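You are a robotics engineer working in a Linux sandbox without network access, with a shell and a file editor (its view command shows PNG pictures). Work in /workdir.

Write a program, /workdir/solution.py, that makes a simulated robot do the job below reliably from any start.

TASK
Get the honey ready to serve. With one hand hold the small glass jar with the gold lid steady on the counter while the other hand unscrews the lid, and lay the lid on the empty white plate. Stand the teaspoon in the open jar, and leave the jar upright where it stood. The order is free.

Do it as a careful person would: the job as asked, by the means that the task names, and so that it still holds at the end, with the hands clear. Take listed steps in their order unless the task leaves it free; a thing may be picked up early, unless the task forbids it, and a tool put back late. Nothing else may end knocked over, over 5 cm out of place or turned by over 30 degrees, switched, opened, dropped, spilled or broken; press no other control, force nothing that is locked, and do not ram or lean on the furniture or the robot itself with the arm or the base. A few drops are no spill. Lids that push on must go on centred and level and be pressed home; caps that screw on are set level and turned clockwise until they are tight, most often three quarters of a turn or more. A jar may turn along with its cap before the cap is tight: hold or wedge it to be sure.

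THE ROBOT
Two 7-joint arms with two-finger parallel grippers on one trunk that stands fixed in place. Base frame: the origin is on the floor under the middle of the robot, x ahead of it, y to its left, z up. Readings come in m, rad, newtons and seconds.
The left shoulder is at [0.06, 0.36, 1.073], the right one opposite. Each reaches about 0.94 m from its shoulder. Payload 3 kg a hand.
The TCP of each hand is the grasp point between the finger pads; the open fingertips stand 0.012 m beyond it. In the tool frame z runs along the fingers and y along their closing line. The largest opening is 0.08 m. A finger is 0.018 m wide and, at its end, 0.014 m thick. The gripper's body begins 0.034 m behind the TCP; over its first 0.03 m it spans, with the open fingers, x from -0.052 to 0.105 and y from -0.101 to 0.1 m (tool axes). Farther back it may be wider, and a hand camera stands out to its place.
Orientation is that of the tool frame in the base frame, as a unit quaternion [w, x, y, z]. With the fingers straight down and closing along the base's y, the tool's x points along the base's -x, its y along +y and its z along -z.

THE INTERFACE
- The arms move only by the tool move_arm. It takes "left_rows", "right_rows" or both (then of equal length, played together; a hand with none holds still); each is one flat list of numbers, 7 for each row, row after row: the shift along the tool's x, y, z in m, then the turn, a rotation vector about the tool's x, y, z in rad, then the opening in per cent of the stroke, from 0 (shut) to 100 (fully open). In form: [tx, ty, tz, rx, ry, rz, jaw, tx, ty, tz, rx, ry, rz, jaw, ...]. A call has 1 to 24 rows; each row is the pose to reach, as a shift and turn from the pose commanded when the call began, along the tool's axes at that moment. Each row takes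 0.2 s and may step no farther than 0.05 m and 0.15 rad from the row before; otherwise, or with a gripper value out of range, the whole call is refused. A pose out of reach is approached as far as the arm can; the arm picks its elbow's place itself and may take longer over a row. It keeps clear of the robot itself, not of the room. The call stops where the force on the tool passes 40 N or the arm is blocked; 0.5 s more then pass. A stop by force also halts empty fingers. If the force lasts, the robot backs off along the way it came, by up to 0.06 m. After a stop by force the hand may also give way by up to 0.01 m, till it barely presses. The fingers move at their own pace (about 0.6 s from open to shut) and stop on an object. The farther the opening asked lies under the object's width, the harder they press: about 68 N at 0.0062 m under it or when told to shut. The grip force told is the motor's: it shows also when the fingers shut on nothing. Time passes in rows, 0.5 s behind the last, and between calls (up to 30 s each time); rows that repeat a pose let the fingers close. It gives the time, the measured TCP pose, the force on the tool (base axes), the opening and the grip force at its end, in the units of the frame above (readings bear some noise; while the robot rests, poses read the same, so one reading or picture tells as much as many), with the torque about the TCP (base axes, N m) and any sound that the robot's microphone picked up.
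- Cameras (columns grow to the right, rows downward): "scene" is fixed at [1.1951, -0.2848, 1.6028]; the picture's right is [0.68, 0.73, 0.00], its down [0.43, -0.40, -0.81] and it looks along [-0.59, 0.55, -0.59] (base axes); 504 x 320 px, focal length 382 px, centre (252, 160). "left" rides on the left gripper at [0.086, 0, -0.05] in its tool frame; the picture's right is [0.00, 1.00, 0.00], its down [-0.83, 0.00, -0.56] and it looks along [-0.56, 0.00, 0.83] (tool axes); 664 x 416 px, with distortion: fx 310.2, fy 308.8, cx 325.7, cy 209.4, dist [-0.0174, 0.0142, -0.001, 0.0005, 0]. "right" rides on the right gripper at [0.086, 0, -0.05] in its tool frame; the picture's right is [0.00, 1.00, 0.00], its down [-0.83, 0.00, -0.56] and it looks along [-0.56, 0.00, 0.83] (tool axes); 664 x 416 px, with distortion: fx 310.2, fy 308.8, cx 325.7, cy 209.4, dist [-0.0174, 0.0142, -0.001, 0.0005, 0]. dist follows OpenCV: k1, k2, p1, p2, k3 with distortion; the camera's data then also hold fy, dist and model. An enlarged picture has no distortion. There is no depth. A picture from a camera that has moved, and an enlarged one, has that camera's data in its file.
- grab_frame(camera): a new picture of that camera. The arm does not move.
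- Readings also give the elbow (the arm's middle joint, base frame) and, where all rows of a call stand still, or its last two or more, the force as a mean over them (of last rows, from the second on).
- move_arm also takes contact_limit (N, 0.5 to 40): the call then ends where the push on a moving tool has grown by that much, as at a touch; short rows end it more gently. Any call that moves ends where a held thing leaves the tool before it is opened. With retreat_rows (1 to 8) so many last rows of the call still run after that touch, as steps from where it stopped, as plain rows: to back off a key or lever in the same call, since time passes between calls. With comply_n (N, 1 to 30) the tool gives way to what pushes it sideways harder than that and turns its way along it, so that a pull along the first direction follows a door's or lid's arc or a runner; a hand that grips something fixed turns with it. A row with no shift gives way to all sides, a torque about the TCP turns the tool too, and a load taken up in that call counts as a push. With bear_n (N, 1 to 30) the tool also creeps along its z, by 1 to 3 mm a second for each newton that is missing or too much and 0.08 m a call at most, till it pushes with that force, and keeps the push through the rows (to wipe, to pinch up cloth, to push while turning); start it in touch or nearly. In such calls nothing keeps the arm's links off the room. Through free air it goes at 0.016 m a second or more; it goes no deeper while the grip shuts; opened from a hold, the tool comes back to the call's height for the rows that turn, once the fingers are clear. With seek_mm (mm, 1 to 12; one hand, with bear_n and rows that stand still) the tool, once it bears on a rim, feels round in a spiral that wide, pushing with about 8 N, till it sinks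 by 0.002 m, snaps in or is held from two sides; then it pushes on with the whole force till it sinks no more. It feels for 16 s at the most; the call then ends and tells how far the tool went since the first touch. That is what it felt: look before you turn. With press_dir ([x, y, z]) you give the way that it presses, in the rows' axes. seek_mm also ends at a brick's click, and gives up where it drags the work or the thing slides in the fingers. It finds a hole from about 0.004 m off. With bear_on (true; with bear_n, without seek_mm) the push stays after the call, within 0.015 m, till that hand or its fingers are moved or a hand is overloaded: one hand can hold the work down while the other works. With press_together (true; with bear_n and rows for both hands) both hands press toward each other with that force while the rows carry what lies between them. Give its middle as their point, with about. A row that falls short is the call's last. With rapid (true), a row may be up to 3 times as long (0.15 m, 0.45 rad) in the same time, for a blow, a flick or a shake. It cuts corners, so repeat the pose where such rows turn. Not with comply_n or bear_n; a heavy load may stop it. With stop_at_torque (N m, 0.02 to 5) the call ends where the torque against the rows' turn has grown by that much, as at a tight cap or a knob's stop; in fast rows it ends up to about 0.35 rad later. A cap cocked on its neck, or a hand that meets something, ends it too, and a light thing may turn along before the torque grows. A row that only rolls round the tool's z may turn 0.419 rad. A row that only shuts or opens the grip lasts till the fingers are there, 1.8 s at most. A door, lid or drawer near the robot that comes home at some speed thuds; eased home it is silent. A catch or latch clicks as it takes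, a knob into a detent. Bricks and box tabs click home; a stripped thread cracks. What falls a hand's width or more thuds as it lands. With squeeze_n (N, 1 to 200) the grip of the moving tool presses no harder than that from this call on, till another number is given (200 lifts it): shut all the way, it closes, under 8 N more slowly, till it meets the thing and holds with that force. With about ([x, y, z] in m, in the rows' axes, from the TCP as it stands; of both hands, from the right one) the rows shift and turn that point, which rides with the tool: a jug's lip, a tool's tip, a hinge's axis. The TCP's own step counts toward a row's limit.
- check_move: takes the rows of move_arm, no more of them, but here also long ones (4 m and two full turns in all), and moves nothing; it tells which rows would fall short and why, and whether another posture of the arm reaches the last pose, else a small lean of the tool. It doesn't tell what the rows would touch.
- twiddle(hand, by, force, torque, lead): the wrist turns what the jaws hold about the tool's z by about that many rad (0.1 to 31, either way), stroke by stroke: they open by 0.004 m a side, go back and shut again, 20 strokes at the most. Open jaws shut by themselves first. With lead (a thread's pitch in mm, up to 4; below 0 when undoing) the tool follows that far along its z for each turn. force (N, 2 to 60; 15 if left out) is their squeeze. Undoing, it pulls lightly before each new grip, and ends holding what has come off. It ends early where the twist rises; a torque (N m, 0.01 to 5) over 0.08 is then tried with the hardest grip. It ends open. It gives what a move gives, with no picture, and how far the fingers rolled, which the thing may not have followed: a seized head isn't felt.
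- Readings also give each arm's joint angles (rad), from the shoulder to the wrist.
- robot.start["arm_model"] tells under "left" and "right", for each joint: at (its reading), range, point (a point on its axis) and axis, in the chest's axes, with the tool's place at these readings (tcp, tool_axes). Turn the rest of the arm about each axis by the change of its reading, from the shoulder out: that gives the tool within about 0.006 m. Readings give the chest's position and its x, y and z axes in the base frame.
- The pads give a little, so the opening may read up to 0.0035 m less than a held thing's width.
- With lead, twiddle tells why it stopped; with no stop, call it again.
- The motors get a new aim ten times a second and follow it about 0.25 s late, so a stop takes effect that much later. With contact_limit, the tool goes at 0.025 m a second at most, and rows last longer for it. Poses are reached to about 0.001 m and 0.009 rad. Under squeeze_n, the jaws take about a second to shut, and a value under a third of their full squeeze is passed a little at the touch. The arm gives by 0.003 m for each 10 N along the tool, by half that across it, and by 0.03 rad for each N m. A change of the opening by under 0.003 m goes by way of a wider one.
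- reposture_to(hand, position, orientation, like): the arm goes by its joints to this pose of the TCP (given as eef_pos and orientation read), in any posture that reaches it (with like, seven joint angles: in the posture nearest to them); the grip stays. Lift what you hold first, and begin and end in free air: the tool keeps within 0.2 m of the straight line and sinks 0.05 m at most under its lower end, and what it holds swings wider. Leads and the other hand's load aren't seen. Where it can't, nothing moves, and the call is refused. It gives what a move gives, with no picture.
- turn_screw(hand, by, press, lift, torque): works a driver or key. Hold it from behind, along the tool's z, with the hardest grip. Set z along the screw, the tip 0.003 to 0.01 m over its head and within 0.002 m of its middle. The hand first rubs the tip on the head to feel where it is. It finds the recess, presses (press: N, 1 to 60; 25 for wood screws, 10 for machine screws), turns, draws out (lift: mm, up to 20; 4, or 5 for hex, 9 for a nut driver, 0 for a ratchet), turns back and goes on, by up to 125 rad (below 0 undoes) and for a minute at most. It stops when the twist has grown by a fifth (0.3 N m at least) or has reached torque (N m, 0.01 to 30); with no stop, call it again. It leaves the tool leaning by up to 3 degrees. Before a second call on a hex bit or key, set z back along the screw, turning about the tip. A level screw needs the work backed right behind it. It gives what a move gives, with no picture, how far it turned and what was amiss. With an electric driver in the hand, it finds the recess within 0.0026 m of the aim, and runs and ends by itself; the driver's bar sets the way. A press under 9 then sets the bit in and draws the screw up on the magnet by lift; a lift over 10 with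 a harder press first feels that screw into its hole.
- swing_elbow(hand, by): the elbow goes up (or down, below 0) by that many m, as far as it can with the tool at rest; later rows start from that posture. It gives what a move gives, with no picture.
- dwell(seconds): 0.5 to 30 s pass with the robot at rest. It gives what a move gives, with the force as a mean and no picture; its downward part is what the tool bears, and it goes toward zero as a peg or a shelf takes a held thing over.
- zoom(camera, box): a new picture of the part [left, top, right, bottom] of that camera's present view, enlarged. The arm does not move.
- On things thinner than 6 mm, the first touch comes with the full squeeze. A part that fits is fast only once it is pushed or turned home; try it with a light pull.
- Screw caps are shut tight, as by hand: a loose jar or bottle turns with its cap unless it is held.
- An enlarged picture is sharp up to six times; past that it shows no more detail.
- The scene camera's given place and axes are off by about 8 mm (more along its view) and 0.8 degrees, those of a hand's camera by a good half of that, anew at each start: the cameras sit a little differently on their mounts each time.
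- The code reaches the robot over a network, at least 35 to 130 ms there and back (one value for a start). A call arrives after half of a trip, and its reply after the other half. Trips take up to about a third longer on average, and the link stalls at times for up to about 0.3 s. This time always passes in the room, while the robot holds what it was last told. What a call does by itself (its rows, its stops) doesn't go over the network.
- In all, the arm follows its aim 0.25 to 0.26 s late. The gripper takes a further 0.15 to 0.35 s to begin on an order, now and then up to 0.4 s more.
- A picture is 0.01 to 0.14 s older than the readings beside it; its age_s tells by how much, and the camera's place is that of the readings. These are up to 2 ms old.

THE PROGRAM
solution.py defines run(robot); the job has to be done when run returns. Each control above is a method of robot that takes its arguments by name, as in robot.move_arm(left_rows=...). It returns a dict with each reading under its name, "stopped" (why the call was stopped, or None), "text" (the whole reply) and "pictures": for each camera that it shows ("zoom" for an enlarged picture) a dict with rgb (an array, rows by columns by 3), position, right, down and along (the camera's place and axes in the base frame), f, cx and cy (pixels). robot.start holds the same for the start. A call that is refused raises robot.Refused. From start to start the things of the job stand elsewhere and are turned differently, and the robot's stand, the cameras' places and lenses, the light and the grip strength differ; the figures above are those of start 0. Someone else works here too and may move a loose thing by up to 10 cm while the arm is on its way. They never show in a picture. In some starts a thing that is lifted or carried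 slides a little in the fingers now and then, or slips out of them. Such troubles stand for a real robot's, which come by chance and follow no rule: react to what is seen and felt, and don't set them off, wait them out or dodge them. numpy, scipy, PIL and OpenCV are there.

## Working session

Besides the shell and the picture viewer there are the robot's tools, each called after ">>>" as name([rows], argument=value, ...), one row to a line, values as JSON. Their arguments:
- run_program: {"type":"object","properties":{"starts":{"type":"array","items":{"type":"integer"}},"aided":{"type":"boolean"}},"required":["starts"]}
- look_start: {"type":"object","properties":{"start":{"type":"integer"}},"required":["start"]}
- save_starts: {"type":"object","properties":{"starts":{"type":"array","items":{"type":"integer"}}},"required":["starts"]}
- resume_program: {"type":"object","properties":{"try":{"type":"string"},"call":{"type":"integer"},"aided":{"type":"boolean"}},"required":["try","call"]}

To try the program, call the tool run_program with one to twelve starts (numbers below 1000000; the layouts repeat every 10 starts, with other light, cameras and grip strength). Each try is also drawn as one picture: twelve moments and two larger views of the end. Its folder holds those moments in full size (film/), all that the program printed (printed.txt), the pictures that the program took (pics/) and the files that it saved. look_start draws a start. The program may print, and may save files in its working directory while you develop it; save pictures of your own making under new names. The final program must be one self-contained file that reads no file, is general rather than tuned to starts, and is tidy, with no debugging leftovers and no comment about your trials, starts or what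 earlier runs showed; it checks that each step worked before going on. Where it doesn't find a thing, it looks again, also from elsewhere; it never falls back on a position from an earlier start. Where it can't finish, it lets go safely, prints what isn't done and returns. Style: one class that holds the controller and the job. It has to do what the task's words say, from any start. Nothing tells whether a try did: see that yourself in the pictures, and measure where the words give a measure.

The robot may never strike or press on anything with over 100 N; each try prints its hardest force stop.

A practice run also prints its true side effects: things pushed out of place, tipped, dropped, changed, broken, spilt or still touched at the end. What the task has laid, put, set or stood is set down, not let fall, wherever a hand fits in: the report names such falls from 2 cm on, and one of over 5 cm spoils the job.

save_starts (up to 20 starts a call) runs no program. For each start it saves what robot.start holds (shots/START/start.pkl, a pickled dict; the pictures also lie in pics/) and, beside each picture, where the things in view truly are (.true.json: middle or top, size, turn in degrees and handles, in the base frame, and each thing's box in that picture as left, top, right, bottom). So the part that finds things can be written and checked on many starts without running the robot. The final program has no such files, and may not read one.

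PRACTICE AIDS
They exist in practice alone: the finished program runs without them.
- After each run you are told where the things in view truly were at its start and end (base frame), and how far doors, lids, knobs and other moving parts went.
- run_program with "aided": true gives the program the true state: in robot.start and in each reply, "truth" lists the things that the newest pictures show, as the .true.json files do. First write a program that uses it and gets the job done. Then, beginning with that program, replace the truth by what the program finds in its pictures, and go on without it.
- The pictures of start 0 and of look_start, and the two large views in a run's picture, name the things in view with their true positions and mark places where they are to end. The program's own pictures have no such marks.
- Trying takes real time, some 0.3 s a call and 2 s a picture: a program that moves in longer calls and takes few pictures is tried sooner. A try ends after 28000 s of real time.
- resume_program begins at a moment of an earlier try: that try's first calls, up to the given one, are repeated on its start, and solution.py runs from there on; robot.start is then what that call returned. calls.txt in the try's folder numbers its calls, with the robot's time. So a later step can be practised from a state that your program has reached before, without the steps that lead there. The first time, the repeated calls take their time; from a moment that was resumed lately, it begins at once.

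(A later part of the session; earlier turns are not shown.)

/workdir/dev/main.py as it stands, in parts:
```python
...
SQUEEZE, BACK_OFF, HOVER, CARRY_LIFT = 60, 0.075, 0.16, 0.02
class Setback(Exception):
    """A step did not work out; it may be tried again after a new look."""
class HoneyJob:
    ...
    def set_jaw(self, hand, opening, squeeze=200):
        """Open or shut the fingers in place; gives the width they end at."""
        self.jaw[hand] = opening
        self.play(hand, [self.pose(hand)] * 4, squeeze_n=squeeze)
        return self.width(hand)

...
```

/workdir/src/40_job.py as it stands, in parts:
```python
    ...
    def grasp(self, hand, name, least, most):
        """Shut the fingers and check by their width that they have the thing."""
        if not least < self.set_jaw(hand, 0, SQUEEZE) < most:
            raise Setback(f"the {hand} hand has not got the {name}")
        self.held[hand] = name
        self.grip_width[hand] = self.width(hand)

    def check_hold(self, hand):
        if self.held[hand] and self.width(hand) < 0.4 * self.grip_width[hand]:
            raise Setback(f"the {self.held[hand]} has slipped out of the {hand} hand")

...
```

```bash
cd /workdir && cat src/40_job.py
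```

```text
    # ------------------------------------------------------- keeping track

    def note(self, name, posts):
        """Remember a thing as upright cylinders (x, y, radius, top); what it hid of the counter counts as free."""
        self.things[name] = [(x, y, radius, self.counter + top) for x, y, radius, top in posts]
        x, y, _ = np.moveaxis(self.window(None, 0, MAP_CELL), 2, 0)
        for post_x, post_y, radius, top in posts:
            self.bare |= np.hypot(x - post_x, y - post_y) < radius + top + 0.04
        free = (self.bare | (x < self.front + 0.04)).astype(np.uint8)
        self.room = cv2.distanceTransform(free, cv2.DIST_L2, 5) * MAP_CELL

    def note_jar(self, middle):
        self.jar = middle
        self.note("jar", [(*middle, JAR_RADIUS, LID_TOP)] + self.spoon_stood * [(*middle, 0.045, 0.145)])

    def note_plate(self, middle):
        self.plate = middle
        self.note("plate", [(*middle, PLATE_RADIUS, PLATE_HEIGHT)])

    def note_lid(self, middle):
        self.lid = middle
        self.note("lid", [(*middle, LID_RADIUS, PLATE_WELL + LID_HEIGHT)])

    def note_spoon(self, spoon):
        self.spoon = middle, azimuth = spoon
        self.note("spoon", [(*(middle + along * self.heading(azimuth)[:2]), 0.015, SPOON_HEIGHT)
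                            for along in np.linspace(-0.056, 0.056, 5)])

    def find_jar(self, views, near=None):
        return self.find_mouth(views, near) if self.jar_open else self.find_lid(views, LID_TOP, near)

    def free_hands(self):
        return [hand for hand in HANDS if not self.held[hand]]

    def tour(self):
        """Views of the whole counter within reach."""
        views = []
        for hand in self.free_hands():
            if not self.held[OTHER[hand]]:
                self.park(OTHER[hand])
            for x, y, azimuth, pitch, camera_up in TOUR:
                pose = self.spot((x, y * SIDE[hand]), 0.31), self.aim(azimuth * SIDE[hand], pitch, camera_up)
                choice = self.choose(hand, [[pose]])
                if choice is not None:
                    self.travel(hand, choice[1][0])
                    views.append(self.look(hand))
        return views

    @staticmethod
    def viewpoint(target, tool, distance):
        """The pose with these tool axes from which the hand's camera has the target in the middle."""
        dip = np.radians(CAMERA_DIP)
        return target - tool @ (CAMERA_AT + distance * np.array([-np.sin(dip), 0, np.cos(dip)])), tool

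    def look_at(self, place):
        """A view of a place from above, by the free hand that gets there best."""
        hands = sorted(self.free_hands(), key=lambda hand: -SIDE[hand] * place[1])
        for hand in hands:
            if len(hands) == 2 and np.linalg.norm(self.pose(OTHER[hand])[0][:2] - place) < 0.35:
                self.park(OTHER[hand])
            ways = list(itertools.product(range(-150, 151, 30), (56, 40, 22)))
            paths = [[self.viewpoint(self.spot(place), self.aim(*way), 0.32)] for way in ways]
            choice = self.choose(hand, paths, merit=np.array([pitch / 30 for _, pitch in ways]), seeds=6)
            if choice is not None:
                self.travel(hand, choice[1][0])
                return [self.look(hand)]
        return []

    def seek(self, name, find, near=None, views=()):
        """Look for a thing from more and more places, first round where it was, till `find` gives it."""
        views = list(views)
        for shift in ((0, 0), (0.06, 0.06), (-0.03, -0.1), (-0.06, 0.1)) if near is not None else ():
            views += self.look_at(near + shift)
            found = find(views, near) if views else None
            if found is not None:
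                return found
        views = self.tour()
        found = find(views, None) if views else None
        if found is None:
            raise Setback(f"the {name} is not to be seen")
        return found

    def survey(self):
        """Calibrate the cameras, map the counter and find the things."""
        views = [self.look(camera) for camera in CAMERAS]
        self.calibrate(views)
        views += self.tour()
        self.calibrate(views)
        self.map_counter(views)
        for name, find, note in (("jar", self.find_jar, self.note_jar), ("plate", self.find_plate, self.note_plate),
                                 ("spoon", self.find_spoon, self.note_spoon)):
            found = find(views)
            note(self.seek(name, find) if found is None else found)

    # ------------------------------------------------------------ handling

    def way_in(self, place, tool):
        """Three poses that lead to a grasp: down from a safe height, then along the fingers."""
        short = place - BACK_OFF * tool[:, 2]
        return [(np.append(short[:2], max(short[2] + 0.02, self.counter + HOVER)), tool), (short, tool), (place, tool)]

    def free_move(self, hand, place, tool=None, **options):
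        """A move on which nothing should be met or lost."""
        stopped = self.move(hand, place, tool, **options)
        if stopped:
            raise Setback(f"the {hand} hand was stopped: {stopped}")

    def touch_down(self, hand, depth, step=0.0015):
        """Lower the hand gently by up to that depth; tells whether it met something."""
        stopped = self.shift(hand, -depth * UP, step=step, contact_limit=2.5)
        self.check_hold(hand)
        return bool(stopped)

    def grasp(self, hand, name, least, most):
        """Shut the fingers and check by their width that they have the thing."""
        if not least < self.set_jaw(hand, 0, SQUEEZE) < most:
            raise Setback(f"the {hand} hand has not got the {name}")
        self.held[hand] = name
        self.grip_width[hand] = self.width(hand)

    def check_hold(self, hand):
        if self.held[hand] and self.width(hand) < 0.4 * self.grip_width[hand]:
            raise Setback(f"the {self.held[hand]} has slipped out of the {hand} hand")

    def carry_as(self, hand, balls):
        """Remember what the hand has taken as balls (place in the base frame, radius)."""
        place, tool = self.pose(hand)
        self.load[hand] = np.array([(*(tool.T @ (centre - place)), radius) for centre, radius in balls])
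        self.things.pop(self.held[hand], None)

    def let_go(self, hand, opening=OPENING):
        """Open the fingers and leave by the way in."""
        self.held[hand], self.load[hand] = None, np.zeros((0, 4))
        if abs(self.width(hand) - opening) > 0.003:
            self.set_jaw(hand, opening)
        if self.pose(hand)[0][2] < self.counter + HOVER - 0.01:
            for place, _ in self.way_in(*self.pose(hand))[1::-1]:
                self.move(hand, place, step=0.015)
        if opening < OPENING:
            self.set_jaw(hand, OPENING)

    # ------------------------------------------------------------- the jar

    def hold_pose(self, jar, azimuth, lift=0.0):
        return self.spot(jar, HOLD_HEIGHT + lift) - 0.004 * self.heading(azimuth), self.aim(azimuth, HOLD_PITCH)

    def sight_jar(self, hand, slack=0.012):
        """Take a last look at the jar with this hand's camera."""
        middle = self.find_jar([self.look(hand)], self.jar)
        if middle is None or np.linalg.norm(middle - self.jar) > slack:
            raise Setback("the jar is not where it stood")
        self.note_jar(middle)

    def take_jar(self, hand, azimuth, posture):
        self.travel(hand, posture)
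        self.sight_jar(hand)
        self.free_move(hand, *self.way_in(*self.hold_pose(self.jar, azimuth))[1], step=0.02)
        self.sight_jar(hand)
        self.free_move(hand, *self.hold_pose(self.jar, azimuth), step=0.005, contact_limit=3)
        self.grasp(hand, "jar", 2 * JAR_RADIUS - 0.006, 2 * JAR_RADIUS + 0.003)
        if self.home is None:
            self.home = self.jar

    def press_jar_down(self, hand):
        place, tool = self.pose(hand)
        self.play(hand, [(place, tool)] * 5, bear_n=10, press_dir=(-tool.T @ UP).tolist(), bear_on=True)

    def plan_carrying(self, goal):
        """Hand, azimuth and first posture to carry the jar to the goal without turning it, or None."""
        plans = []
        for hand in HANDS:
            azimuths = -SIDE[hand] * np.arange(-30, 121, 15)
            paths = [self.way_in(*self.hold_pose(self.jar, azimuth))
                     + [self.hold_pose(self.jar + part * (goal - self.jar), azimuth, CARRY_LIFT)
                        for part in np.linspace(0, 1, 5)]
                     + self.way_in(*self.hold_pose(goal, azimuth))[::-1] for azimuth in azimuths]
            scores, postures = self.rate(hand, paths, touching=("jar",), other=False)
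            plans.append((scores.max(), hand, azimuths[scores.argmax()], postures[scores.argmax(), 0]))
        score, *plan = max(plans, key=lambda plan: plan[0])
        return plan if score > 0 else None

    def carry_jar(self, goal, plan):
        hand, azimuth, posture = plan
        self.park(OTHER[hand])
        self.take_jar(hand, azimuth, posture)
        try:
            self.free_move(hand, self.pose(hand)[0] + CARRY_LIFT * UP, step=0.006)
            self.free_move(hand, *self.hold_pose(goal, azimuth, CARRY_LIFT), step=0.015)
        finally:
            self.note_jar((self.pose(hand)[0] + 0.004 * self.heading(azimuth))[:2])
        if not self.touch_down(hand, CARRY_LIFT + 0.008):
            raise Setback("the jar has found no footing")
        self.let_go(hand)

    def swings(self, hold_azimuth):
        """First and last azimuths of the strokes that the other hand has room for, the widest first."""
        facing = hold_azimuth + 180
        return [(facing + first, facing + first + sweep) for sweep in (2 * WIDEST_SWING, 50, 35)
                for first in np.unique(np.linspace(-WIDEST_SWING, WIDEST_SWING - sweep, 3))]

    def lid_pose(self, azimuth, lift=0.0):
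        return self.spot(self.jar, LID_TOP + lift), self.aim(azimuth, LID_PITCH)

    def plan_strokes(self, opener, hold_azimuth, hold_posture):
        """The strokes' first and last azimuth and the opener's first posture, or None."""
        swings = self.swings(hold_azimuth)
        paths = [self.way_in(*self.lid_pose((first + last) / 2))
                 + [self.lid_pose(first + part * (last - first)) for part in (0.25, 0, 0.25, 0.5, 0.75, 1)]
                 for first, last in swings]
        choice = self.choose(opener, paths, merit=np.array([(last - first) / 40 for first, last in swings]),
                             touching=("jar", "hand"), other=hold_posture)
        return choice and (*swings[choice[0]], choice[1][0])

    def plan_holding(self, opener):
        """Azimuth and first posture of the other hand's hold on the jar, such that the opener can work, or None."""
        holder = OTHER[opener]
        azimuths = SIDE[opener] * np.arange(40, 131, 10)
        paths = [self.way_in(*self.hold_pose(self.jar, azimuth)) for azimuth in azimuths]
        scores, postures = self.rate(holder, paths, touching=("jar",), other=False)
        plans = []
        for n in np.flatnonzero(scores > 0):
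            strokes = self.plan_strokes(opener, azimuths[n], postures[n, -1])
            if strokes:
                plans.append((scores[n] + (strokes[1] - strokes[0]) / 40, azimuths[n], postures[n, 0]))
        return max(plans, key=lambda plan: plan[0])[1:] if plans else None

    def bring_jar_near(self, opener):
        """Move the jar to a free spot where both hands can work on it."""
        stood = self.jar
        spots = self.grid((0.45, -0.12), (0.28, 0.28), 0.04).reshape(-1, 3)
        posts = [post for name, thing in self.things.items() if name != "jar" for post in thing]
        gaps = np.minimum(self.gap_to_posts(spots[:, None], np.zeros(1), posts), self.room_at(spots))
        usable = (gaps > 0.09) & (spots[:, 0] > self.front + 0.08)
        costs = np.linalg.norm(spots[:, :2] - (0.6, 0), axis=1) + 0.4 * np.linalg.norm(spots[:, :2] - stood, axis=1)
        for n in sorted(np.flatnonzero(usable), key=lambda n: costs[n] - min(gaps[n], 0.15))[:12]:
            self.note_jar(spots[n, :2])
            holding = self.plan_holding(opener)
            self.note_jar(stood)
            carrying = holding and self.plan_carrying(spots[n, :2])
            if carrying:
                return self.carry_jar(spots[n, :2], carrying)
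        raise Setback("there is no spot where both hands reach the jar")

    def open_jar(self):
        """Hold the jar down with one hand and unscrew the lid with the hand on the plate's side."""
        opener = "left" if self.plate[1] > 0 else "right"
        holder = OTHER[opener]
        plan = self.plan_holding(opener)
        if plan is None:
            self.bring_jar_near(opener)
            plan = self.plan_holding(opener)
        if plan is None:
            raise Setback("the hands can't both reach the jar")
        self.park(opener)
        self.take_jar(holder, *plan)
        self.press_jar_down(holder)
        strokes = self.plan_strokes(opener, plan[0], self.joints(holder))
        if strokes is None:
            raise Setback("the lid is out of reach")
        first, last, posture = strokes
        self.travel(opener, posture)
        self.sight_jar(opener)
        self.free_move(opener, *self.lid_pose((first + last) / 2, 0.02), step=0.015)
        self.free_move(opener, *self.lid_pose((first + last) / 2), step=0.004, contact_limit=4)
        self.unscrew(opener, first, last)
        self.jar_open = True
        self.carry_as(opener, [(self.pose(opener)[0] - 0.007 * UP, LID_RADIUS)])
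        self.free_move(opener, *self.lid_pose((first + last) / 2, 0.025), turn=0.08)
        self.free_move(opener, self.pose(opener)[0] - 0.05 * self.pose(opener)[1][:, 2], step=0.015)

    def unscrew(self, hand, first, last):
        """Turn the lid anticlockwise, stroke by stroke, till a light pull lifts it off."""
        for turned in np.arange(0, 900, last - first):
            rises = [min(THREAD_PITCH * degrees / 360, 0.003) for degrees in (turned, turned + last - first)]
            self.free_move(hand, *self.lid_pose(first, rises[0]))
            self.grasp(hand, "lid", 2 * LID_RADIUS - 0.006, 2 * LID_RADIUS + 0.003)
            self.free_move(hand, *self.lid_pose(last, rises[1]), turn=0.09)
            if turned + last - first >= 270:
                if not self.shift(hand, 0.015 * UP, step=0.001, contact_limit=4):
                    return
                self.free_move(hand, *self.lid_pose(last, rises[1]))
                self.press_jar_down(OTHER[hand])
            self.held[hand] = None
            self.set_jaw(hand, OPENING)
        raise Setback("the lid does not come off")

    # ------------------------------------------------------------- the lid

    def holder_of(self, name):
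        return next((hand for hand in HANDS if self.held[hand] == name), None)

    def plan_laying(self, hand):
        """The poses that lower the lid onto the plate and the first posture, or None."""
        ways = list(itertools.product(range(-150, 181, 15), (0, 0.02, 0.04)))
        shoulder = self.chains[hand]["points"][1, :2]
        inward = (shoulder - self.plate) / np.linalg.norm(shoulder - self.plate)
        paths = [[(self.spot(self.plate + off * inward, height), self.aim(azimuth, LID_PITCH))
                  for height in (HOVER, 0.08, PLATE_WELL + LID_HEIGHT)] for azimuth, off in ways]
        choice = self.choose(hand, paths, merit=np.array([-15 * off for _, off in ways]), seeds=6,
                             touching=("plate", "counter"))
        return choice and (paths[choice[0]], choice[1][0])

    def lay_lid(self):
        hand = self.holder_of("lid")
        plan = self.plan_laying(hand)
        if plan is None:
            raise Setback("the plate is out of reach")
        (_, above, (place, tool)), posture = plan
        self.travel(hand, posture)
        self.check_hold(hand)
        plate = self.find_plate([self.look(hand)], self.plate)
        if plate is None or np.linalg.norm(plate - self.plate) > 0.012:
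            raise Setback("the plate is not where it stood")
        self.free_move(hand, place + 0.025 * UP, tool, step=0.02)
        if not self.touch_down(hand, 0.035):
            raise Setback("the lid has not met the plate")
        self.let_go(hand, 0.072)
        self.note_lid(place[:2])
        self.lid_laid = True

    # ----------------------------------------------------------- the spoon

    def spoon_pose(self, lean, camera_up):
        """The pose with the fingers' lowest corners on the counter, either side of the handle's end."""
        middle, azimuth = self.spoon
        tool = self.aim(azimuth, 90 - lean, camera_up)
        corner = self.spot(middle) - (0.055 - 0.0003 * lean) * self.heading(azimuth)
        return corner - tool @ (-FINGER_HALF_WIDTH if camera_up else FINGER_HALF_WIDTH, 0, FINGER_TIP), tool

    def spoon_tip(self):
        return self.spot(self.spoon[0], 0.008) + SPOON_LENGTH / 2 * self.heading(self.spoon[1])

    def standing_path(self, grip, tip, azimuth):
        """Poses that lower the spoon into the jar, leaning a little away from the hand, and that back off."""
        tool = self.aim(azimuth, grip[0] + SPOON_LEAN, not grip[1])
        place = self.spot(self.jar, JAR_FLOOR) - 0.006 * self.heading(azimuth) - tool @ tip
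        return [(place + lift * UP, tool) for lift in (0.125, 0.06)] + self.way_in(place, tool)[::-1]

    def plan_standing(self, hand, grip, tip, **setting):
        """Score, azimuth and postures of the best way to stand the spoon in the jar."""
        azimuths = -SIDE[hand] * np.arange(-60, 136, 15)
        scores, postures = self.rate(hand, [self.standing_path(grip, tip, azimuth) for azimuth in azimuths],
                                     seeds=8, touching=("jar", "counter"), **setting)
        return scores.max(), azimuths[scores.argmax()], postures[scores.argmax()]

    def plan_picking(self):
        """Hand, grip and first posture to pick the spoon up so that it can be stood in the jar, or None."""
        plans = []
        for hand, (rank, grip) in itertools.product(HANDS, enumerate(SPOON_GRIPS)):
            place, tool = self.spoon_pose(*grip)
            sights = [self.aim(self.spoon[1], pitch, grip[1]) for pitch in ((58, 75) if grip[1] else (85,))]
            paths = [[self.viewpoint(self.spot(self.spoon[0]), sight, 0.24), (place + 0.06 * UP, tool), (place, tool)]
                     for sight in sights]
            scores, postures = self.rate(hand, paths, touching=("spoon", "counter"), jaw=0.03, other=False)
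            if scores.max() > 0:
                standing = self.plan_standing(hand, grip, tool.T @ (self.spoon_tip() - place), other=False)[0]
                if standing > 0:
                    plans.append((scores.max() + standing - 0.1 * rank, hand, grip, postures[scores.argmax(), 0]))
        return max(plans, key=lambda plan: plan[0])[1:] if plans else None

    def pick_spoon(self):
        plan = self.plan_picking()
        if plan is None:
            raise Setback("the spoon is out of reach")
        hand, grip, posture = plan
        self.park(OTHER[hand])
        self.travel(hand, posture)
        spoon = self.find_spoon([self.look(hand)], self.spoon[0])
        if (spoon is None or np.linalg.norm(spoon[0] - self.spoon[0]) > 0.015
                or self.heading(spoon[1]) @ self.heading(self.spoon[1]) < 0.97):
            raise Setback("the spoon is not where it lay")
        self.note_spoon(spoon)
        place, tool = self.spoon_pose(*grip)
        self.jaw[hand] = 0.03
        self.free_move(hand, place + 0.06 * UP, tool)
        self.free_move(hand, place + 0.012 * UP, tool, step=0.015)
        if not self.touch_down(hand, 0.018) or self.pose(hand)[0][2] > place[2] + 0.004:
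            raise Setback("the fingers have not come down beside the spoon")
        self.grasp(hand, "spoon", 0.003, 0.012)
        place, tool = self.pose(hand)
        self.spoon_grip = grip, tool.T @ (self.spoon_tip() - place)
        self.carry_as(hand, [(self.spoon_tip() - back * self.heading(spoon[1]), 0.016) for back in (0.014, 0.04, 0.07)])
        self.free_move(hand, place + 0.08 * UP, step=0.012)

    def stand_spoon(self):
        hand = self.holder_of("spoon")
        score, azimuth, postures = self.plan_standing(hand, *self.spoon_grip, other=False)
        if score < 0:
            raise Setback("the jar is out of the spoon's reach")
        watcher = OTHER[hand]
        ways = list(itertools.product(azimuth + np.arange(90, 271, 30), (30, 15)))
        paths = [[self.viewpoint(self.spot(self.jar, JAR_HEIGHT), self.aim(*way), 0.26)] for way in ways]
        choice = self.choose(watcher, paths, other=postures[0])
        if choice is None:
            raise Setback("the other hand can't watch the jar")
        self.travel(hand, postures[0])
        self.travel(watcher, choice[1][0])
        self.check_hold(hand)
        self.sight_jar(watcher)
        path = self.standing_path(*self.spoon_grip, azimuth)
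        self.free_move(hand, path[2][0] + 0.115 * UP, path[2][1])
        if self.touch_down(hand, 0.1, step=0.003):
            raise Setback("the spoon has met the jar's rim")
        if not self.touch_down(hand, 0.03):
            raise Setback("the spoon has not met the jar's bottom")
        self.look(watcher)
        self.let_go(hand, 0.03)
        self.spoon_stood = True
        self.note_jar(self.jar)
        self.look(watcher)

    def return_jar(self):
        plan = self.plan_carrying(self.home)
        if plan is None:
            raise Setback("the jar can't be carried back")
        self.carry_jar(self.home, plan)

    def work(self):
        self.survey()
        self.open_jar()
        self.lay_lid()
        self.let_go(self.holder_of("jar"))
        self.pick_spoon()
        self.stand_spoon()
        if np.linalg.norm(self.jar - self.home) > 0.015:
            self.return_jar()
        self.look_at(self.jar)
        self.look_at(self.plate)
        for hand in HANDS:
            self.park(hand)
```

```bash
cd /workdir && cat dev/harness.py; cat solution.py; cat dev/off.py; cat dev/t11.py; cat dev/build.sh
```

```text
import sys,pickle,time,traceback,functools; sys.path.insert(0,'/workdir/dev')
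from main import *
np.set_printoptions(precision=4,suppress=True,linewidth=200)
STEPS=('survey','open_jar','carry_jar','take_jar','unscrew','lay_lid','pick_spoon','stand_spoon','return_jar','seek','tour','pick_lid','draw_plate','push_plate','lay_spoon','recover','inspect','shift_jar')
class Dev(HoneyJob):
    def __init__(s,robot):
        s.f=open('log.txt','w'); s.n=0; s.T={}; s.views=[]; s.tag=''; s.snaps={}
        super().__init__(robot); s.upd(robot.start)
    def log(s,*a): print('[%d %.0fs]'%(s.n,s.state['t']),*a,file=s.f,flush=True)
    def upd(s,r):
        t=r.get('truth')
        if t:
            for o in (t['things'] if isinstance(t,dict) else t):
                if 'centre' in o and o['name'] in('lid','honey jar','teaspoon','side plate'):
                    new=(np.array(o['centre']),o['yaw'],o['tilt']); old=s.T.get(o['name'])
                    if old is None or np.linalg.norm(old[0]-new[0])>0.0015 or abs(old[1]-new[1])>2 or abs(old[2]-new[2])>1: s.log('   TRUTH',o['name'],*new)
                    s.T[o['name']]=new
    def call(s,control,**k):
        s.n+=1
        try: r=super().call(control,**k)
        except s.robot.Refused as e:
            s.log('REFUSED',control,e); raise
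        h=k.get('hand') or ('left' if 'left_rows' in k else 'right' if 'right_rows' in k else None)
        ex=[l for l in r['text'].split('\n') if not l.startswith(('left','right','chest','t:','taken','truth'))and 'times;' not in l and len(l)<400]
        if h: s.log(control,h,{a:b for a,b in k.items() if a not in('left_rows','right_rows','hand','position','orientation','like')},'p',s.pose(h)[0],'F',r[h+'_ft_force'],'T',r[h+'_torque'],'w',s.width(h),'clr',np.round(s.clearance(h,s.joints(h)),3).ravel(),ex or '')
        s.upd(r); return r
    def look(s,cam):
        v=super().look(cam); s.views.append((s.n,s.tag,v,dict(s.T),dict(s.held),s.jar_open,s.spoon_stood)); return v
    def save(s): pickle.dump((s.views,s.counter,s.mounts,dict(s.robot.start),s.bare,s.front),open('views.pkl','wb')); pickle.dump(s.snaps,open('snaps.pkl','wb'))
def wrap(name):
    f=getattr(HoneyJob,name,None)
    if f is None: return
    def g(s,*a,**k):
        s.log('==',name,[x for x in a if isinstance(x,(str,int,float,np.number))]); old=s.tag; s.tag=name
        s.snaps[s.n]=pickle.dumps({k:v for k,v in s.__dict__.items() if k not in('robot','f','views','snaps','debug','state','chains','room')})
        try: return f(s,*a,**k)
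        except Setback as e: s.log('SETBACK',name,e); raise
        finally: s.tag=old
    setattr(Dev,name,g)
for n in STEPS: wrap(n)
def wrapf(name,thing):
    f=getattr(HoneyJob,name)
    def g(s,views,*a,**k):
        s.debug=None; r=f(s,views,*a,**k); x=r[0] if isinstance(r,tuple) else r
        d=s.debug[:2] if isinstance(s.debug,tuple) else s.debug
        s.log('   ',name,len(views),'->',r,'score',None if d is None else np.round(d,2),'err mm',None if x is None or thing not in s.T else ((x-s.T[thing][0][:2])*1000).round(1))
        return r
    setattr(Dev,name,g)
for n,t in (('find_lid','lid'),('find_plate','side plate'),('find_spoon','teaspoon'),('find_mouth','honey jar')): wrapf(n,t)
def run(robot):
    j=Dev(robot); t=time.process_time()
    try: j.work()
    except Exception as e: print('FAIL',j.n,repr(e)); j.log(traceback.format_exc())
    j.save(); print('calls',j.n,'t',j.state['t'],'cpu %.0f'%(time.process_time()-t))

def resumed(robot,folder,n=None):
    import types,os
    views,counter,mounts,start,bare,front=pickle.load(open(f'/workdir/runs/{folder}/views.pkl','rb'))
    now=dict(robot.start); j=Dev(types.SimpleNamespace(start=start)); j.robot=robot; j.state.update(now)
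    j.counter,j.mounts,j.bare,j.front=counter,mounts,bare,front
    if n is not None:
        j.__dict__.update(pickle.loads(pickle.load(open(f'/workdir/runs/{folder}/snaps.pkl','rb'))[n]))
    j.note('none',[]); j.start0=start; j.upd(now)
    j.save=lambda: pickle.dump((j.views,j.counter,j.mounts,start,j.bare,j.front),open('views.pkl','wb'))
    return j
import sys; sys.path.insert(0,'/workdir/dev')
from harness import *
def run(robot):
    j=resumed(robot,'014_start9'); h='left'
    j.note_spoon((np.array([0.724,0.098]),284))
    v=j.look(h); z=j.look_closer(v,j.spot(j.spoon[0],0.007),0.17); j.views.append((j.n,'zoom',z,dict(j.T)))
    for lean,lat,sq in ((25,0,60),(25,0.004,60),(25,-0.004,60),(25,0.004,6),(25,-0.004,6),(10,0.004,60),(10,-0.004,6),(40,0.004,6),(40,-0.004,60)):
        j.call('grab_frame',camera=h)
        c,yaw,tilt=j.T['teaspoon']
        j.note_spoon((c[:2]+lat*j.heading(yaw+90)[:2],yaw))
        place,tool=j.spoon_pose(lean,True); j.jaw[h]=0.03
        j.move(h,place+0.03*UP,tool); j.move(h,place+0.01*UP,tool); j.touch_down(h,0.018)
        w=j.set_jaw(h,0,sq); t0=j.T['teaspoon']; w2=j.set_jaw(h,0,max(sq,30)); t1=j.T['teaspoon']
        r=j.shift(h,0.04*UP,step=0.012); t2=j.T['teaspoon']
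        print(lean,lat,sq,'tilt0',tilt,'w',w,w2,j.width(h),'tilts',t0[2],t1[2],t2[2],t2[0],r)
        j.move(h,place+0.002*UP); j.set_jaw(h,0.03); j.move(h,place+0.1*UP)
    j.save()
import sys,pickle,json,time,types; sys.path.insert(0,'/workdir/dev')
from main import *
from mont import mont
np.set_printoptions(precision=4,suppress=True,linewidth=200)
def truth(k):
    T={}
    for c in ('scene','left','right'):
        for o in json.load(open(f'/workdir/shots/{k%10}/pics/000_{c}.true.json'))['things']:
            if 'centre' in o: T[o['name']]=o
    return T
def load(k,run='011'):
    shots,start=pickle.load(open(f'/workdir/runs/{run}_start{k}/survey.pkl','rb'))
    j=HoneyJob(types.SimpleNamespace(start=start)); V=[]
    for c,p,st in shots:
        j.state.update(st); V.append(j.read_picture(c,p))
    return j,V
def cal(k,run='011'):
    import os
    j,V=load(k,run); f=f'/workdir/dev/cal_{run}_{k}.pkl'
    if os.path.exists(f): j.counter,j.mounts=pickle.load(open(f,'rb'))
    else:
        j.calibrate(V[:3]); j.calibrate(V); pickle.dump((j.counter,j.mounts),open(f,'wb'))
    return j,V
from off import *
def world(k):
    import os
    j,V=cal(k); T=truth(k); f=f'bare_{k}.pkl'
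    if os.path.exists(f): j.bare,j.front=pickle.load(open(f,'rb'))
    else: j.map_counter(V[:11]); pickle.dump((j.bare,j.front),open(f,'wb'))
    j.note_jar(np.array(T['honey jar']['centre'][:2])); j.note_plate(np.array(T['side plate']['centre'][:2])); j.note_spoon((np.array(T['teaspoon']['centre'][:2]),T['teaspoon']['yaw']))
    return j
if __name__=='__main__':
  for k in range(10):
    j=world(k); t=time.time()
    p=j.plan_holding('left'); print(k,'hold',p and (p[0],p[1].round(2)),'%.1fs'%(time.time()-t))
    if p is None:
        j.carry_jar=lambda goal,plan:(print('   carry',goal,plan[:2]),j.note_jar(goal))
        t=time.time()
        try: j.bring_jar_near('left')
        except Setback as e: print(e)
        p=j.plan_holding('left'); print('   hold',p and p[0],'%.1fs'%(time.time()-t))
    if p:
        q=j.rate('right',[j.way_in(*j.hold_pose(j.jar,p[0]))],start=p[1],touching=('jar',),other=False)[1][0,-1]
        s=j.plan_strokes('left',p[0],q); print('   strokes',s and s[:2])
        j.state['right_joint angles']=q
    t=time.time(); l=j.plan_laying('left'); print('   lay',l and (l[0][2][0][:2]-j.plate,l[0][2][1][:,2]),'%.1fs'%(time.time()-t))
    t=time.time(); l=j.plan_picking(); print('   pick',l and l[:2],'%.1fs'%(time.time()-t))
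#!/bin/bash
cd /workdir; cat src/*.py > dev/main.py
```

```bash
cd /workdir && python - <<'E'
import re
p='src/40_job.py'; s=open(p).read()
s=s.replace('''    def grasp(self, hand, name, least, most):
        """Shut the fingers and check by their width that they have the thing."""
        if not least < self.set_jaw(hand, 0, SQUEEZE) < most:''','''    def grasp(self, hand, name, least, most, squeeze=SQUEEZE):
        """Shut the fingers and check by their width that they have the thing."""
        if not least < self.set_jaw(hand, 0, squeeze) < most:''')
s=s.replace('''        self.grasp(hand, "spoon", 0.003, 0.012)''','''        self.set_jaw(hand, 0, 6)
        self.grasp(hand, "spoon", 0.001, 0.012, 30)''')
s=s.replace('''        if stopped:
            raise Setback(f"the {hand} hand was stopped: {stopped}")
''','''        self.check_hold(hand)
        if stopped:
            raise Setback(f"the {hand} hand was stopped: {stopped}")
''')
open(p,'w').write(s)
E
dev/build.sh; cat > solution.py <<'E'
import sys; sys.path.insert(0,'/workdir/dev')
from harness import run
E
```

```text
(no output)
```

>>> run_program(starts=[10,11,13,14,15,16,17,18,19,20,23,24], aided=true)

```text
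start 10: the program ran to its end; ended at 201 s after 96 calls; force stops 0; side effects: none; picture: runs/016_start10/film.png
truly, at the start (base frame, m): honey jar middle [0.588, 0.189, 0.973], turned 48.0 degrees; side plate middle [0.951, 0.407, 0.935], turned -26.0 degrees; teaspoon middle [0.651, 0.026, 0.932], turned 31.0 degrees; honey jar top [0.588, 0.189, 0.929], turned 48.0 degrees; lid middle [0.588, 0.189, 1.017], turned 48.0 degrees
truly, at the end (base frame, m): honey jar middle [0.588, 0.19, 0.973], turned 48.0 degrees; side plate middle [0.951, 0.407, 0.935], turned -27.0 degrees; teaspoon middle [0.634, 0.018, 0.932], turned 31.0 degrees; honey jar top [0.588, 0.19, 0.929], turned 48.0 degrees; middle unit top drawer middle [0.795, 0.207, 0.77], slid to 0.0 (shut 0.0, open 0.48)
truly, parts that move: middle unit top drawer slides from 0 (shut) to 480 (open) mm: 0 at the start, 0 to 0 on the way, 0 at the end
FAIL 96 Setback('the spoon has slipped out of the left hand')
calls 96 t 200.7 cpu 70

start 11: the program ran to its end; ended at 245 s after 118 calls; force stops 0; side effects: honey jar was pushed out of place; picture: runs/016_start11/film.png
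truly, at the start (base frame, m): honey jar middle [0.809, 0.253, 0.973], turned 37.0 degrees; side plate middle [0.624, 0.606, 0.935], turned 5.0 degrees; teaspoon middle [0.568, -0.114, 0.932], turned -130.0 degrees; honey jar top [0.809, 0.253, 0.929], turned 37.0 degrees
truly, at the end (base frame, m): honey jar middle [0.649, 0.084, 0.973], turned 39.0 degrees; side plate middle [0.624, 0.606, 0.935], turned 5.0 degrees; teaspoon middle [0.581, -0.096, 0.93], turned 171.0 degrees; honey jar top [0.649, 0.084, 0.929], turned 39.0 degrees; middle unit top drawer middle [0.695, 0.157, 0.77], slid to 0.0 (shut 0.0, open 0.48)
truly, parts that move: middle unit top drawer slides from 0 (shut) to 480 (open) mm: 0 at the start, 0 to 0 on the way, 0 at the end
FAIL 118 Setback('the left arm was stopped on its way: stopped (left hand): the held thing left the tool; the commanded pose is now the measured one')
calls 118 t 244.7 cpu 76

start 13: the program ran to its end; ended at 248 s after 124 calls; force stops 0; side effects: none; picture: runs/016_start13/film.png
truly, at the start (base frame, m): honey jar middle [0.602, 0.001, 0.973], turned 156.0 degrees; side plate middle [0.8, 0.338, 0.935], turned 130.0 degrees; teaspoon middle [0.671, -0.314, 0.932], turned -96.0 degrees; honey jar top [0.602, 0.001, 0.929], turned 156.0 degrees; lid middle [0.602, 0.001, 1.017], turned 156.0 degrees
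truly, at the end (base frame, m): honey jar middle [0.603, 0.002, 0.973], turned 156.0 degrees; side plate middle [0.8, 0.338, 0.935], turned 130.0 degrees; teaspoon middle [0.599, 0.014, 0.996], turned -79.0 degrees; honey jar top [0.603, 0.002, 0.929], turned 156.0 degrees
calls 124 t 248.1 cpu 71

start 14: the program ran to its end; ended at 258 s after 133 calls; force stops 0; side effects: none; picture: runs/016_start14/film.png
truly, at the start (base frame, m): honey jar middle [0.575, -0.026, 0.973], turned 122.0 degrees; side plate middle [0.888, 0.338, 0.935], turned -109.0 degrees; teaspoon middle [0.869, -0.034, 0.932], turned 19.0 degrees; honey jar top [0.575, -0.026, 0.929], turned 122.0 degrees; lid middle [0.575, -0.026, 1.017], turned 122.0 degrees
truly, at the end (base frame, m): honey jar middle [0.575, -0.026, 0.973], turned 122.0 degrees; side plate middle [0.888, 0.338, 0.935], turned -109.0 degrees; teaspoon middle [0.565, -0.016, 0.997], turned -46.0 degrees; honey jar top [0.575, -0.026, 0.929], turned 122.0 degrees
calls 133 t 258.5 cpu 74

start 15: the program ran to its end; ended at 258 s after 128 calls; force stops 0; side effects: none; picture: runs/016_start15/film.png
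truly, at the start (base frame, m): honey jar middle [0.611, 0.183, 0.973], turned 85.0 degrees; side plate middle [0.754, 0.49, 0.935], turned -42.0 degrees; teaspoon middle [0.589, -0.058, 0.932], turned -157.0 degrees; honey jar top [0.611, 0.183, 0.929], turned 85.0 degrees; lid middle [0.611, 0.183, 1.017], turned 85.0 degrees
truly, at the end (base frame, m): honey jar middle [0.613, 0.184, 0.973], turned 85.0 degrees; side plate middle [0.754, 0.49, 0.935], turned -42.0 degrees; teaspoon middle [0.604, 0.176, 0.995], turned 47.0 degrees
truly, parts that move: middle unit top drawer slides from 0 (shut) to 480 (open) mm: 0 at the start, 0 to 0 on the way, 0 at the end
calls 128 t 257.6 cpu 71

start 16: the program ran to its end; ended at 255 s after 131 calls; force stops 0; side effects: none; picture: runs/016_start16/film.png
truly, at the start (base frame, m): honey jar middle [0.57, -0.165, 0.973], turned -2.0 degrees; side plate middle [0.635, 0.213, 0.935], turned -86.0 degrees; teaspoon middle [0.76, -0.077, 0.932], turned 127.0 degrees; honey jar top [0.57, -0.165, 0.929], turned -2.0 degrees; lid middle [0.57, -0.165, 1.017], turned -2.0 degrees
truly, at the end (base frame, m): honey jar middle [0.573, -0.168, 0.973], turned -1.0 degrees; side plate middle [0.635, 0.213, 0.935], turned -86.0 degrees; teaspoon middle [0.547, -0.14, 0.99], turned 134.0 degrees; honey jar top [0.573, -0.168, 0.929], turned -1.0 degrees; lid middle [0.634, 0.211, 0.938], turned -101.0 degrees
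calls 131 t 255.0 cpu 70

start 17: the program ran to its end; ended at 257 s after 128 calls; force stops 0; side effects: none; picture: runs/016_start17/film.png
truly, at the start (base frame, m): honey jar middle [0.615, 0.0, 0.973], turned 155.0 degrees; side plate middle [0.786, 0.384, 0.935], turned -151.0 degrees; teaspoon middle [0.801, -0.024, 0.932], turned -19.0 degrees; honey jar top [0.615, 0.0, 0.929], turned 155.0 degrees; lid middle [0.615, 0.0, 1.017], turned 155.0 degrees
truly, at the end (base frame, m): honey jar middle [0.617, 0.0, 0.973], turned 155.0 degrees; side plate middle [0.786, 0.384, 0.935], turned -151.0 degrees; teaspoon middle [0.608, -0.01, 0.996], turned 45.0 degrees; honey jar top [0.617, 0.0, 0.929], turned 155.0 degrees
calls 128 t 257.4 cpu 70

start 18: the program ran to its end; ended at 244 s after 125 calls; force stops 0; side effects: none; picture: runs/016_start18/film.png
truly, at the start (base frame, m): honey jar middle [0.732, 0.244, 0.973], turned -15.0 degrees; side plate middle [0.479, 0.44, 0.935], turned 63.0 degrees; teaspoon middle [0.472, -0.275, 0.932], turned 116.0 degrees; honey jar top [0.732, 0.244, 0.929], turned -15.0 degrees; lid middle [0.732, 0.244, 1.017], turned -15.0 degrees
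truly, at the end (base frame, m): honey jar middle [0.733, 0.245, 0.973], turned -14.0 degrees; side plate middle [0.479, 0.44, 0.935], turned 63.0 degrees; teaspoon middle [0.742, 0.253, 0.996], turned -128.0 degrees; honey jar top [0.733, 0.245, 0.929], turned -14.0 degrees; lid middle [0.481, 0.441, 0.938], turned -121.0 degrees
calls 125 t 244.4 cpu 70

start 19: the program ran to its end; ended at 214 s after 106 calls; force stops 0; side effects: honey jar was pushed out of place; picture: runs/016_start19/film.png
truly, at the start (base frame, m): honey jar middle [0.925, 0.08, 0.973], turned 115.0 degrees; side plate middle [0.871, 0.436, 0.935], turned 157.0 degrees; teaspoon middle [0.723, 0.094, 0.932], turned -73.0 degrees; honey jar top [0.925, 0.08, 0.929], turned 115.0 degrees
truly, at the end (base frame, m): honey jar middle [0.617, -0.008, 0.973], turned 113.0 degrees; side plate middle [0.871, 0.436, 0.935], turned 157.0 degrees; teaspoon middle [0.68, 0.099, 0.932], turned -119.0 degrees; honey jar top [0.617, -0.008, 0.929], turned 113.0 degrees; middle unit top drawer middle [0.795, 0.207, 0.77], slid to 0.0 (shut 0.0, open 0.48); lid middle [0.871, 0.44, 0.938], turned 57.0 degrees
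truly, parts that move: middle unit top drawer slides from 0 (shut) to 480 (open) mm: 0 at the start, 0 to 0 on the way, 0 at the end
FAIL 106 Setback('the spoon is not where it lay')
calls 106 t 213.6 cpu 75

start 20: the program ran to its end; ended at 190 s after 90 calls; force stops 0; side effects: none; picture: runs/016_start20/film.png
truly, at the start (base frame, m): honey jar middle [0.588, 0.189, 0.973], turned 48.0 degrees; side plate middle [0.951, 0.407, 0.935], turned -26.0 degrees; teaspoon middle [0.651, 0.026, 0.932], turned 31.0 degrees; honey jar top [0.588, 0.189, 0.929], turned 48.0 degrees; lid middle [0.588, 0.189, 1.017], turned 48.0 degrees
truly, at the end (base frame, m): honey jar middle [0.588, 0.19, 0.973], turned 48.0 degrees; side plate middle [0.951, 0.407, 0.935], turned -26.0 degrees; teaspoon middle [0.651, 0.026, 0.932], turned 31.0 degrees
FAIL 90 Setback('the spoon is not where it lay')
calls 90 t 189.9 cpu 71

start 23: the program ran to its end; ended at 240 s after 124 calls; force stops 0; side effects: none; picture: runs/016_start23/film.png
truly, at the start (base frame, m): honey jar middle [0.602, 0.001, 0.973], turned 156.0 degrees; side plate middle [0.8, 0.338, 0.935], turned 130.0 degrees; teaspoon middle [0.671, -0.314, 0.932], turned -96.0 degrees; honey jar top [0.602, 0.001, 0.929], turned 156.0 degrees; lid middle [0.602, 0.001, 1.017], turned 156.0 degrees
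truly, at the end (base frame, m): honey jar middle [0.603, 0.001, 0.973], turned 156.0 degrees; side plate middle [0.8, 0.338, 0.935], turned 130.0 degrees; teaspoon middle [0.601, 0.015, 0.997], turned -68.0 degrees; honey jar top [0.603, 0.001, 0.929], turned 156.0 degrees
calls 124 t 240.0 cpu 71

start 24: the program ran to its end; ended at 268 s after 134 calls; force stops 0; side effects: none; picture: runs/016_start24/film.png
truly, at the start (base frame, m): honey jar middle [0.575, -0.026, 0.973], turned 122.0 degrees; side plate middle [0.888, 0.338, 0.935], turned -109.0 degrees; teaspoon middle [0.869, -0.034, 0.932], turned 19.0 degrees; lid middle [0.575, -0.026, 1.017], turned 122.0 degrees
truly, at the end (base frame, m): honey jar middle [0.577, -0.027, 0.973], turned 122.0 degrees; side plate middle [0.888, 0.338, 0.935], turned -109.0 degrees; teaspoon middle [0.568, -0.018, 0.996], turned -48.0 degrees; honey jar top [0.577, -0.027, 0.929], turned 122.0 degrees
calls 134 t 268.2 cpu 71
```

```bash
cd /workdir; for k in 10 11 19 20; do echo "#### $k"; sed -n '/== pick_spoon/,$p' runs/016_start$k/log.txt | grep -v reposture | grep -v '^ ' | cut -c1-230 | head -40; done; grep -h teaspoon runs/016_start19/log.txt
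```

```text
#### 10
[84 174s] == pick_spoon []
[90 185s]     find_spoon 1 -> (array([0.654, 0.028]), np.int64(31)) score 2.81 err mm [3. 2.]
[91 189s] move_arm left {} p [0.617  0.0047 0.9988] F [-0.4, 0.1, 0.1] T [-0.02, -0.02, -0.02] w 0.0301 clr [0.148 0.049] 
[92 191s] move_arm left {} p [0.6146 0.0062 0.9511] F [-0.2, -0.4, 0.2] T [0.01, -0.03, 0.01] w 0.0301 clr [0.103 0.004] 
[93 194s] move_arm left {'contact_limit': 2.5} p [0.6147 0.0061 0.9399] F [-1.7, 0.4, 0.2] T [0.0, 0.0, 0.02] w 0.0301 clr [ 0.091 -0.003] ["stopped in row 10 (left hand): the force on the tool changed by as much as was asked; the
[94 197s] move_arm left {'squeeze_n': 6} p [0.6147 0.0061 0.94  ] F [0.3, -0.3, -0.1] T [-0.04, -0.01, -0.04] w 0.0072 clr [ 0.092 -0.009] 
[94 197s]    TRUTH teaspoon [0.65  0.027 0.932] 30.0 3
[95 198s] move_arm left {'squeeze_n': 30} p [0.6147 0.0061 0.94  ] F [-0.7, 0.4, 0.2] T [-0.01, 0.04, -0.04] w 0.0072 clr [ 0.092 -0.009] 
[96 201s] move_arm left {} p [0.6146 0.0058 1.02  ] F [-0.5, -0.1, -0.2] T [0.0, 0.02, 0.02] w 0.0008 clr [0.176 0.071] ['stopped in row 8 (left hand): the held thing left the tool; the commanded pose is now the measured one']
[96 201s]    TRUTH teaspoon [0.634 0.018 0.932] 31.0 0
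[96 201s] SETBACK pick_spoon the spoon has slipped out of the left hand
[96 201s] Traceback (most recent call last):
main.Setback: the spoon has slipped out of the left hand

#### 11
[103 210s] == pick_spoon []
[111 225s]     find_spoon 1 -> (array([ 0.568, -0.114]), np.int64(231)) score 3.38 err mm [0. 0.]
[112 231s] move_arm left {} p [ 0.595  -0.0801  0.9974] F [0.3, -0.6, 0.1] T [0.02, 0.0, -0.01] w 0.0299 clr [0.089 0.05 ] 
[113 232s] move_arm left {} p [ 0.5961 -0.08    0.9502] F [0.4, -0.7, 0.0] T [0.03, 0.03, 0.01] w 0.0299 clr [0.056 0.004] 
[114 235s] move_arm left {'contact_limit': 2.5} p [ 0.5956 -0.0785  0.9398] F [0.6, 0.7, 1.3] T [0.04, -0.01, 0.01] w 0.0299 clr [ 0.049 -0.002] ["stopped in row 11 (left hand): the force on the tool changed by as much as was aske
[115 238s] move_arm left {'squeeze_n': 6} p [ 0.5957 -0.0785  0.9398] F [0.6, -0.2, -0.2] T [0.0, 0.03, 0.02] w 0.0084 clr [ 0.049 -0.009] 
[116 240s] move_arm left {'squeeze_n': 30} p [ 0.5957 -0.0785  0.9398] F [-0.1, 0.8, 0.2] T [-0.02, -0.01, 0.0] w 0.0079 clr [ 0.049 -0.009] 
[117 242s] move_arm left {} p [ 0.5954 -0.0784  1.0202] F [-0.5, -0.2, 0.5] T [-0.03, -0.05, -0.02] w 0.0079 clr [0.105 0.071] 
[117 242s]    TRUTH teaspoon [ 0.567 -0.114  1.012] -129.0 1
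[117 242s] == stand_spoon []
[118 245s]    TRUTH teaspoon [ 0.581 -0.096  0.93 ] 171.0 150
[118 245s] SETBACK stand_spoon the left arm was stopped on its way: stopped (left hand): the held thing left the tool; the commanded pose is now the measured one
[118 245s] Traceback (most recent call last):
main.Setback: the left arm was stopped on its way: stopped (left hand): the held thing left the tool; the commanded pose is now the measured one

#### 19
[101 204s] == pick_spoon []
[106 214s]     find_spoon 1 -> (array([ 0.592, -0.05 ]), np.int64(134)) score 3.65 err mm [ -88. -149.]
[106 214s] SETBACK pick_spoon the spoon is not where it lay
[106 214s] Traceback (most recent call last):
main.Setback: the spoon is not where it lay

#### 20
[84 179s] == pick_spoon []
[90 190s]     find_spoon 1 -> None score 1.38 err mm None
[90 190s] SETBACK pick_spoon the spoon is not where it lay
[90 190s] Traceback (most recent call last):
main.Setback: the spoon is not where it lay

[0 0s]    TRUTH teaspoon [0.723 0.094 0.932] -73.0 0
[48 96s]    TRUTH teaspoon [0.68  0.099 0.932] -119.0 18
```

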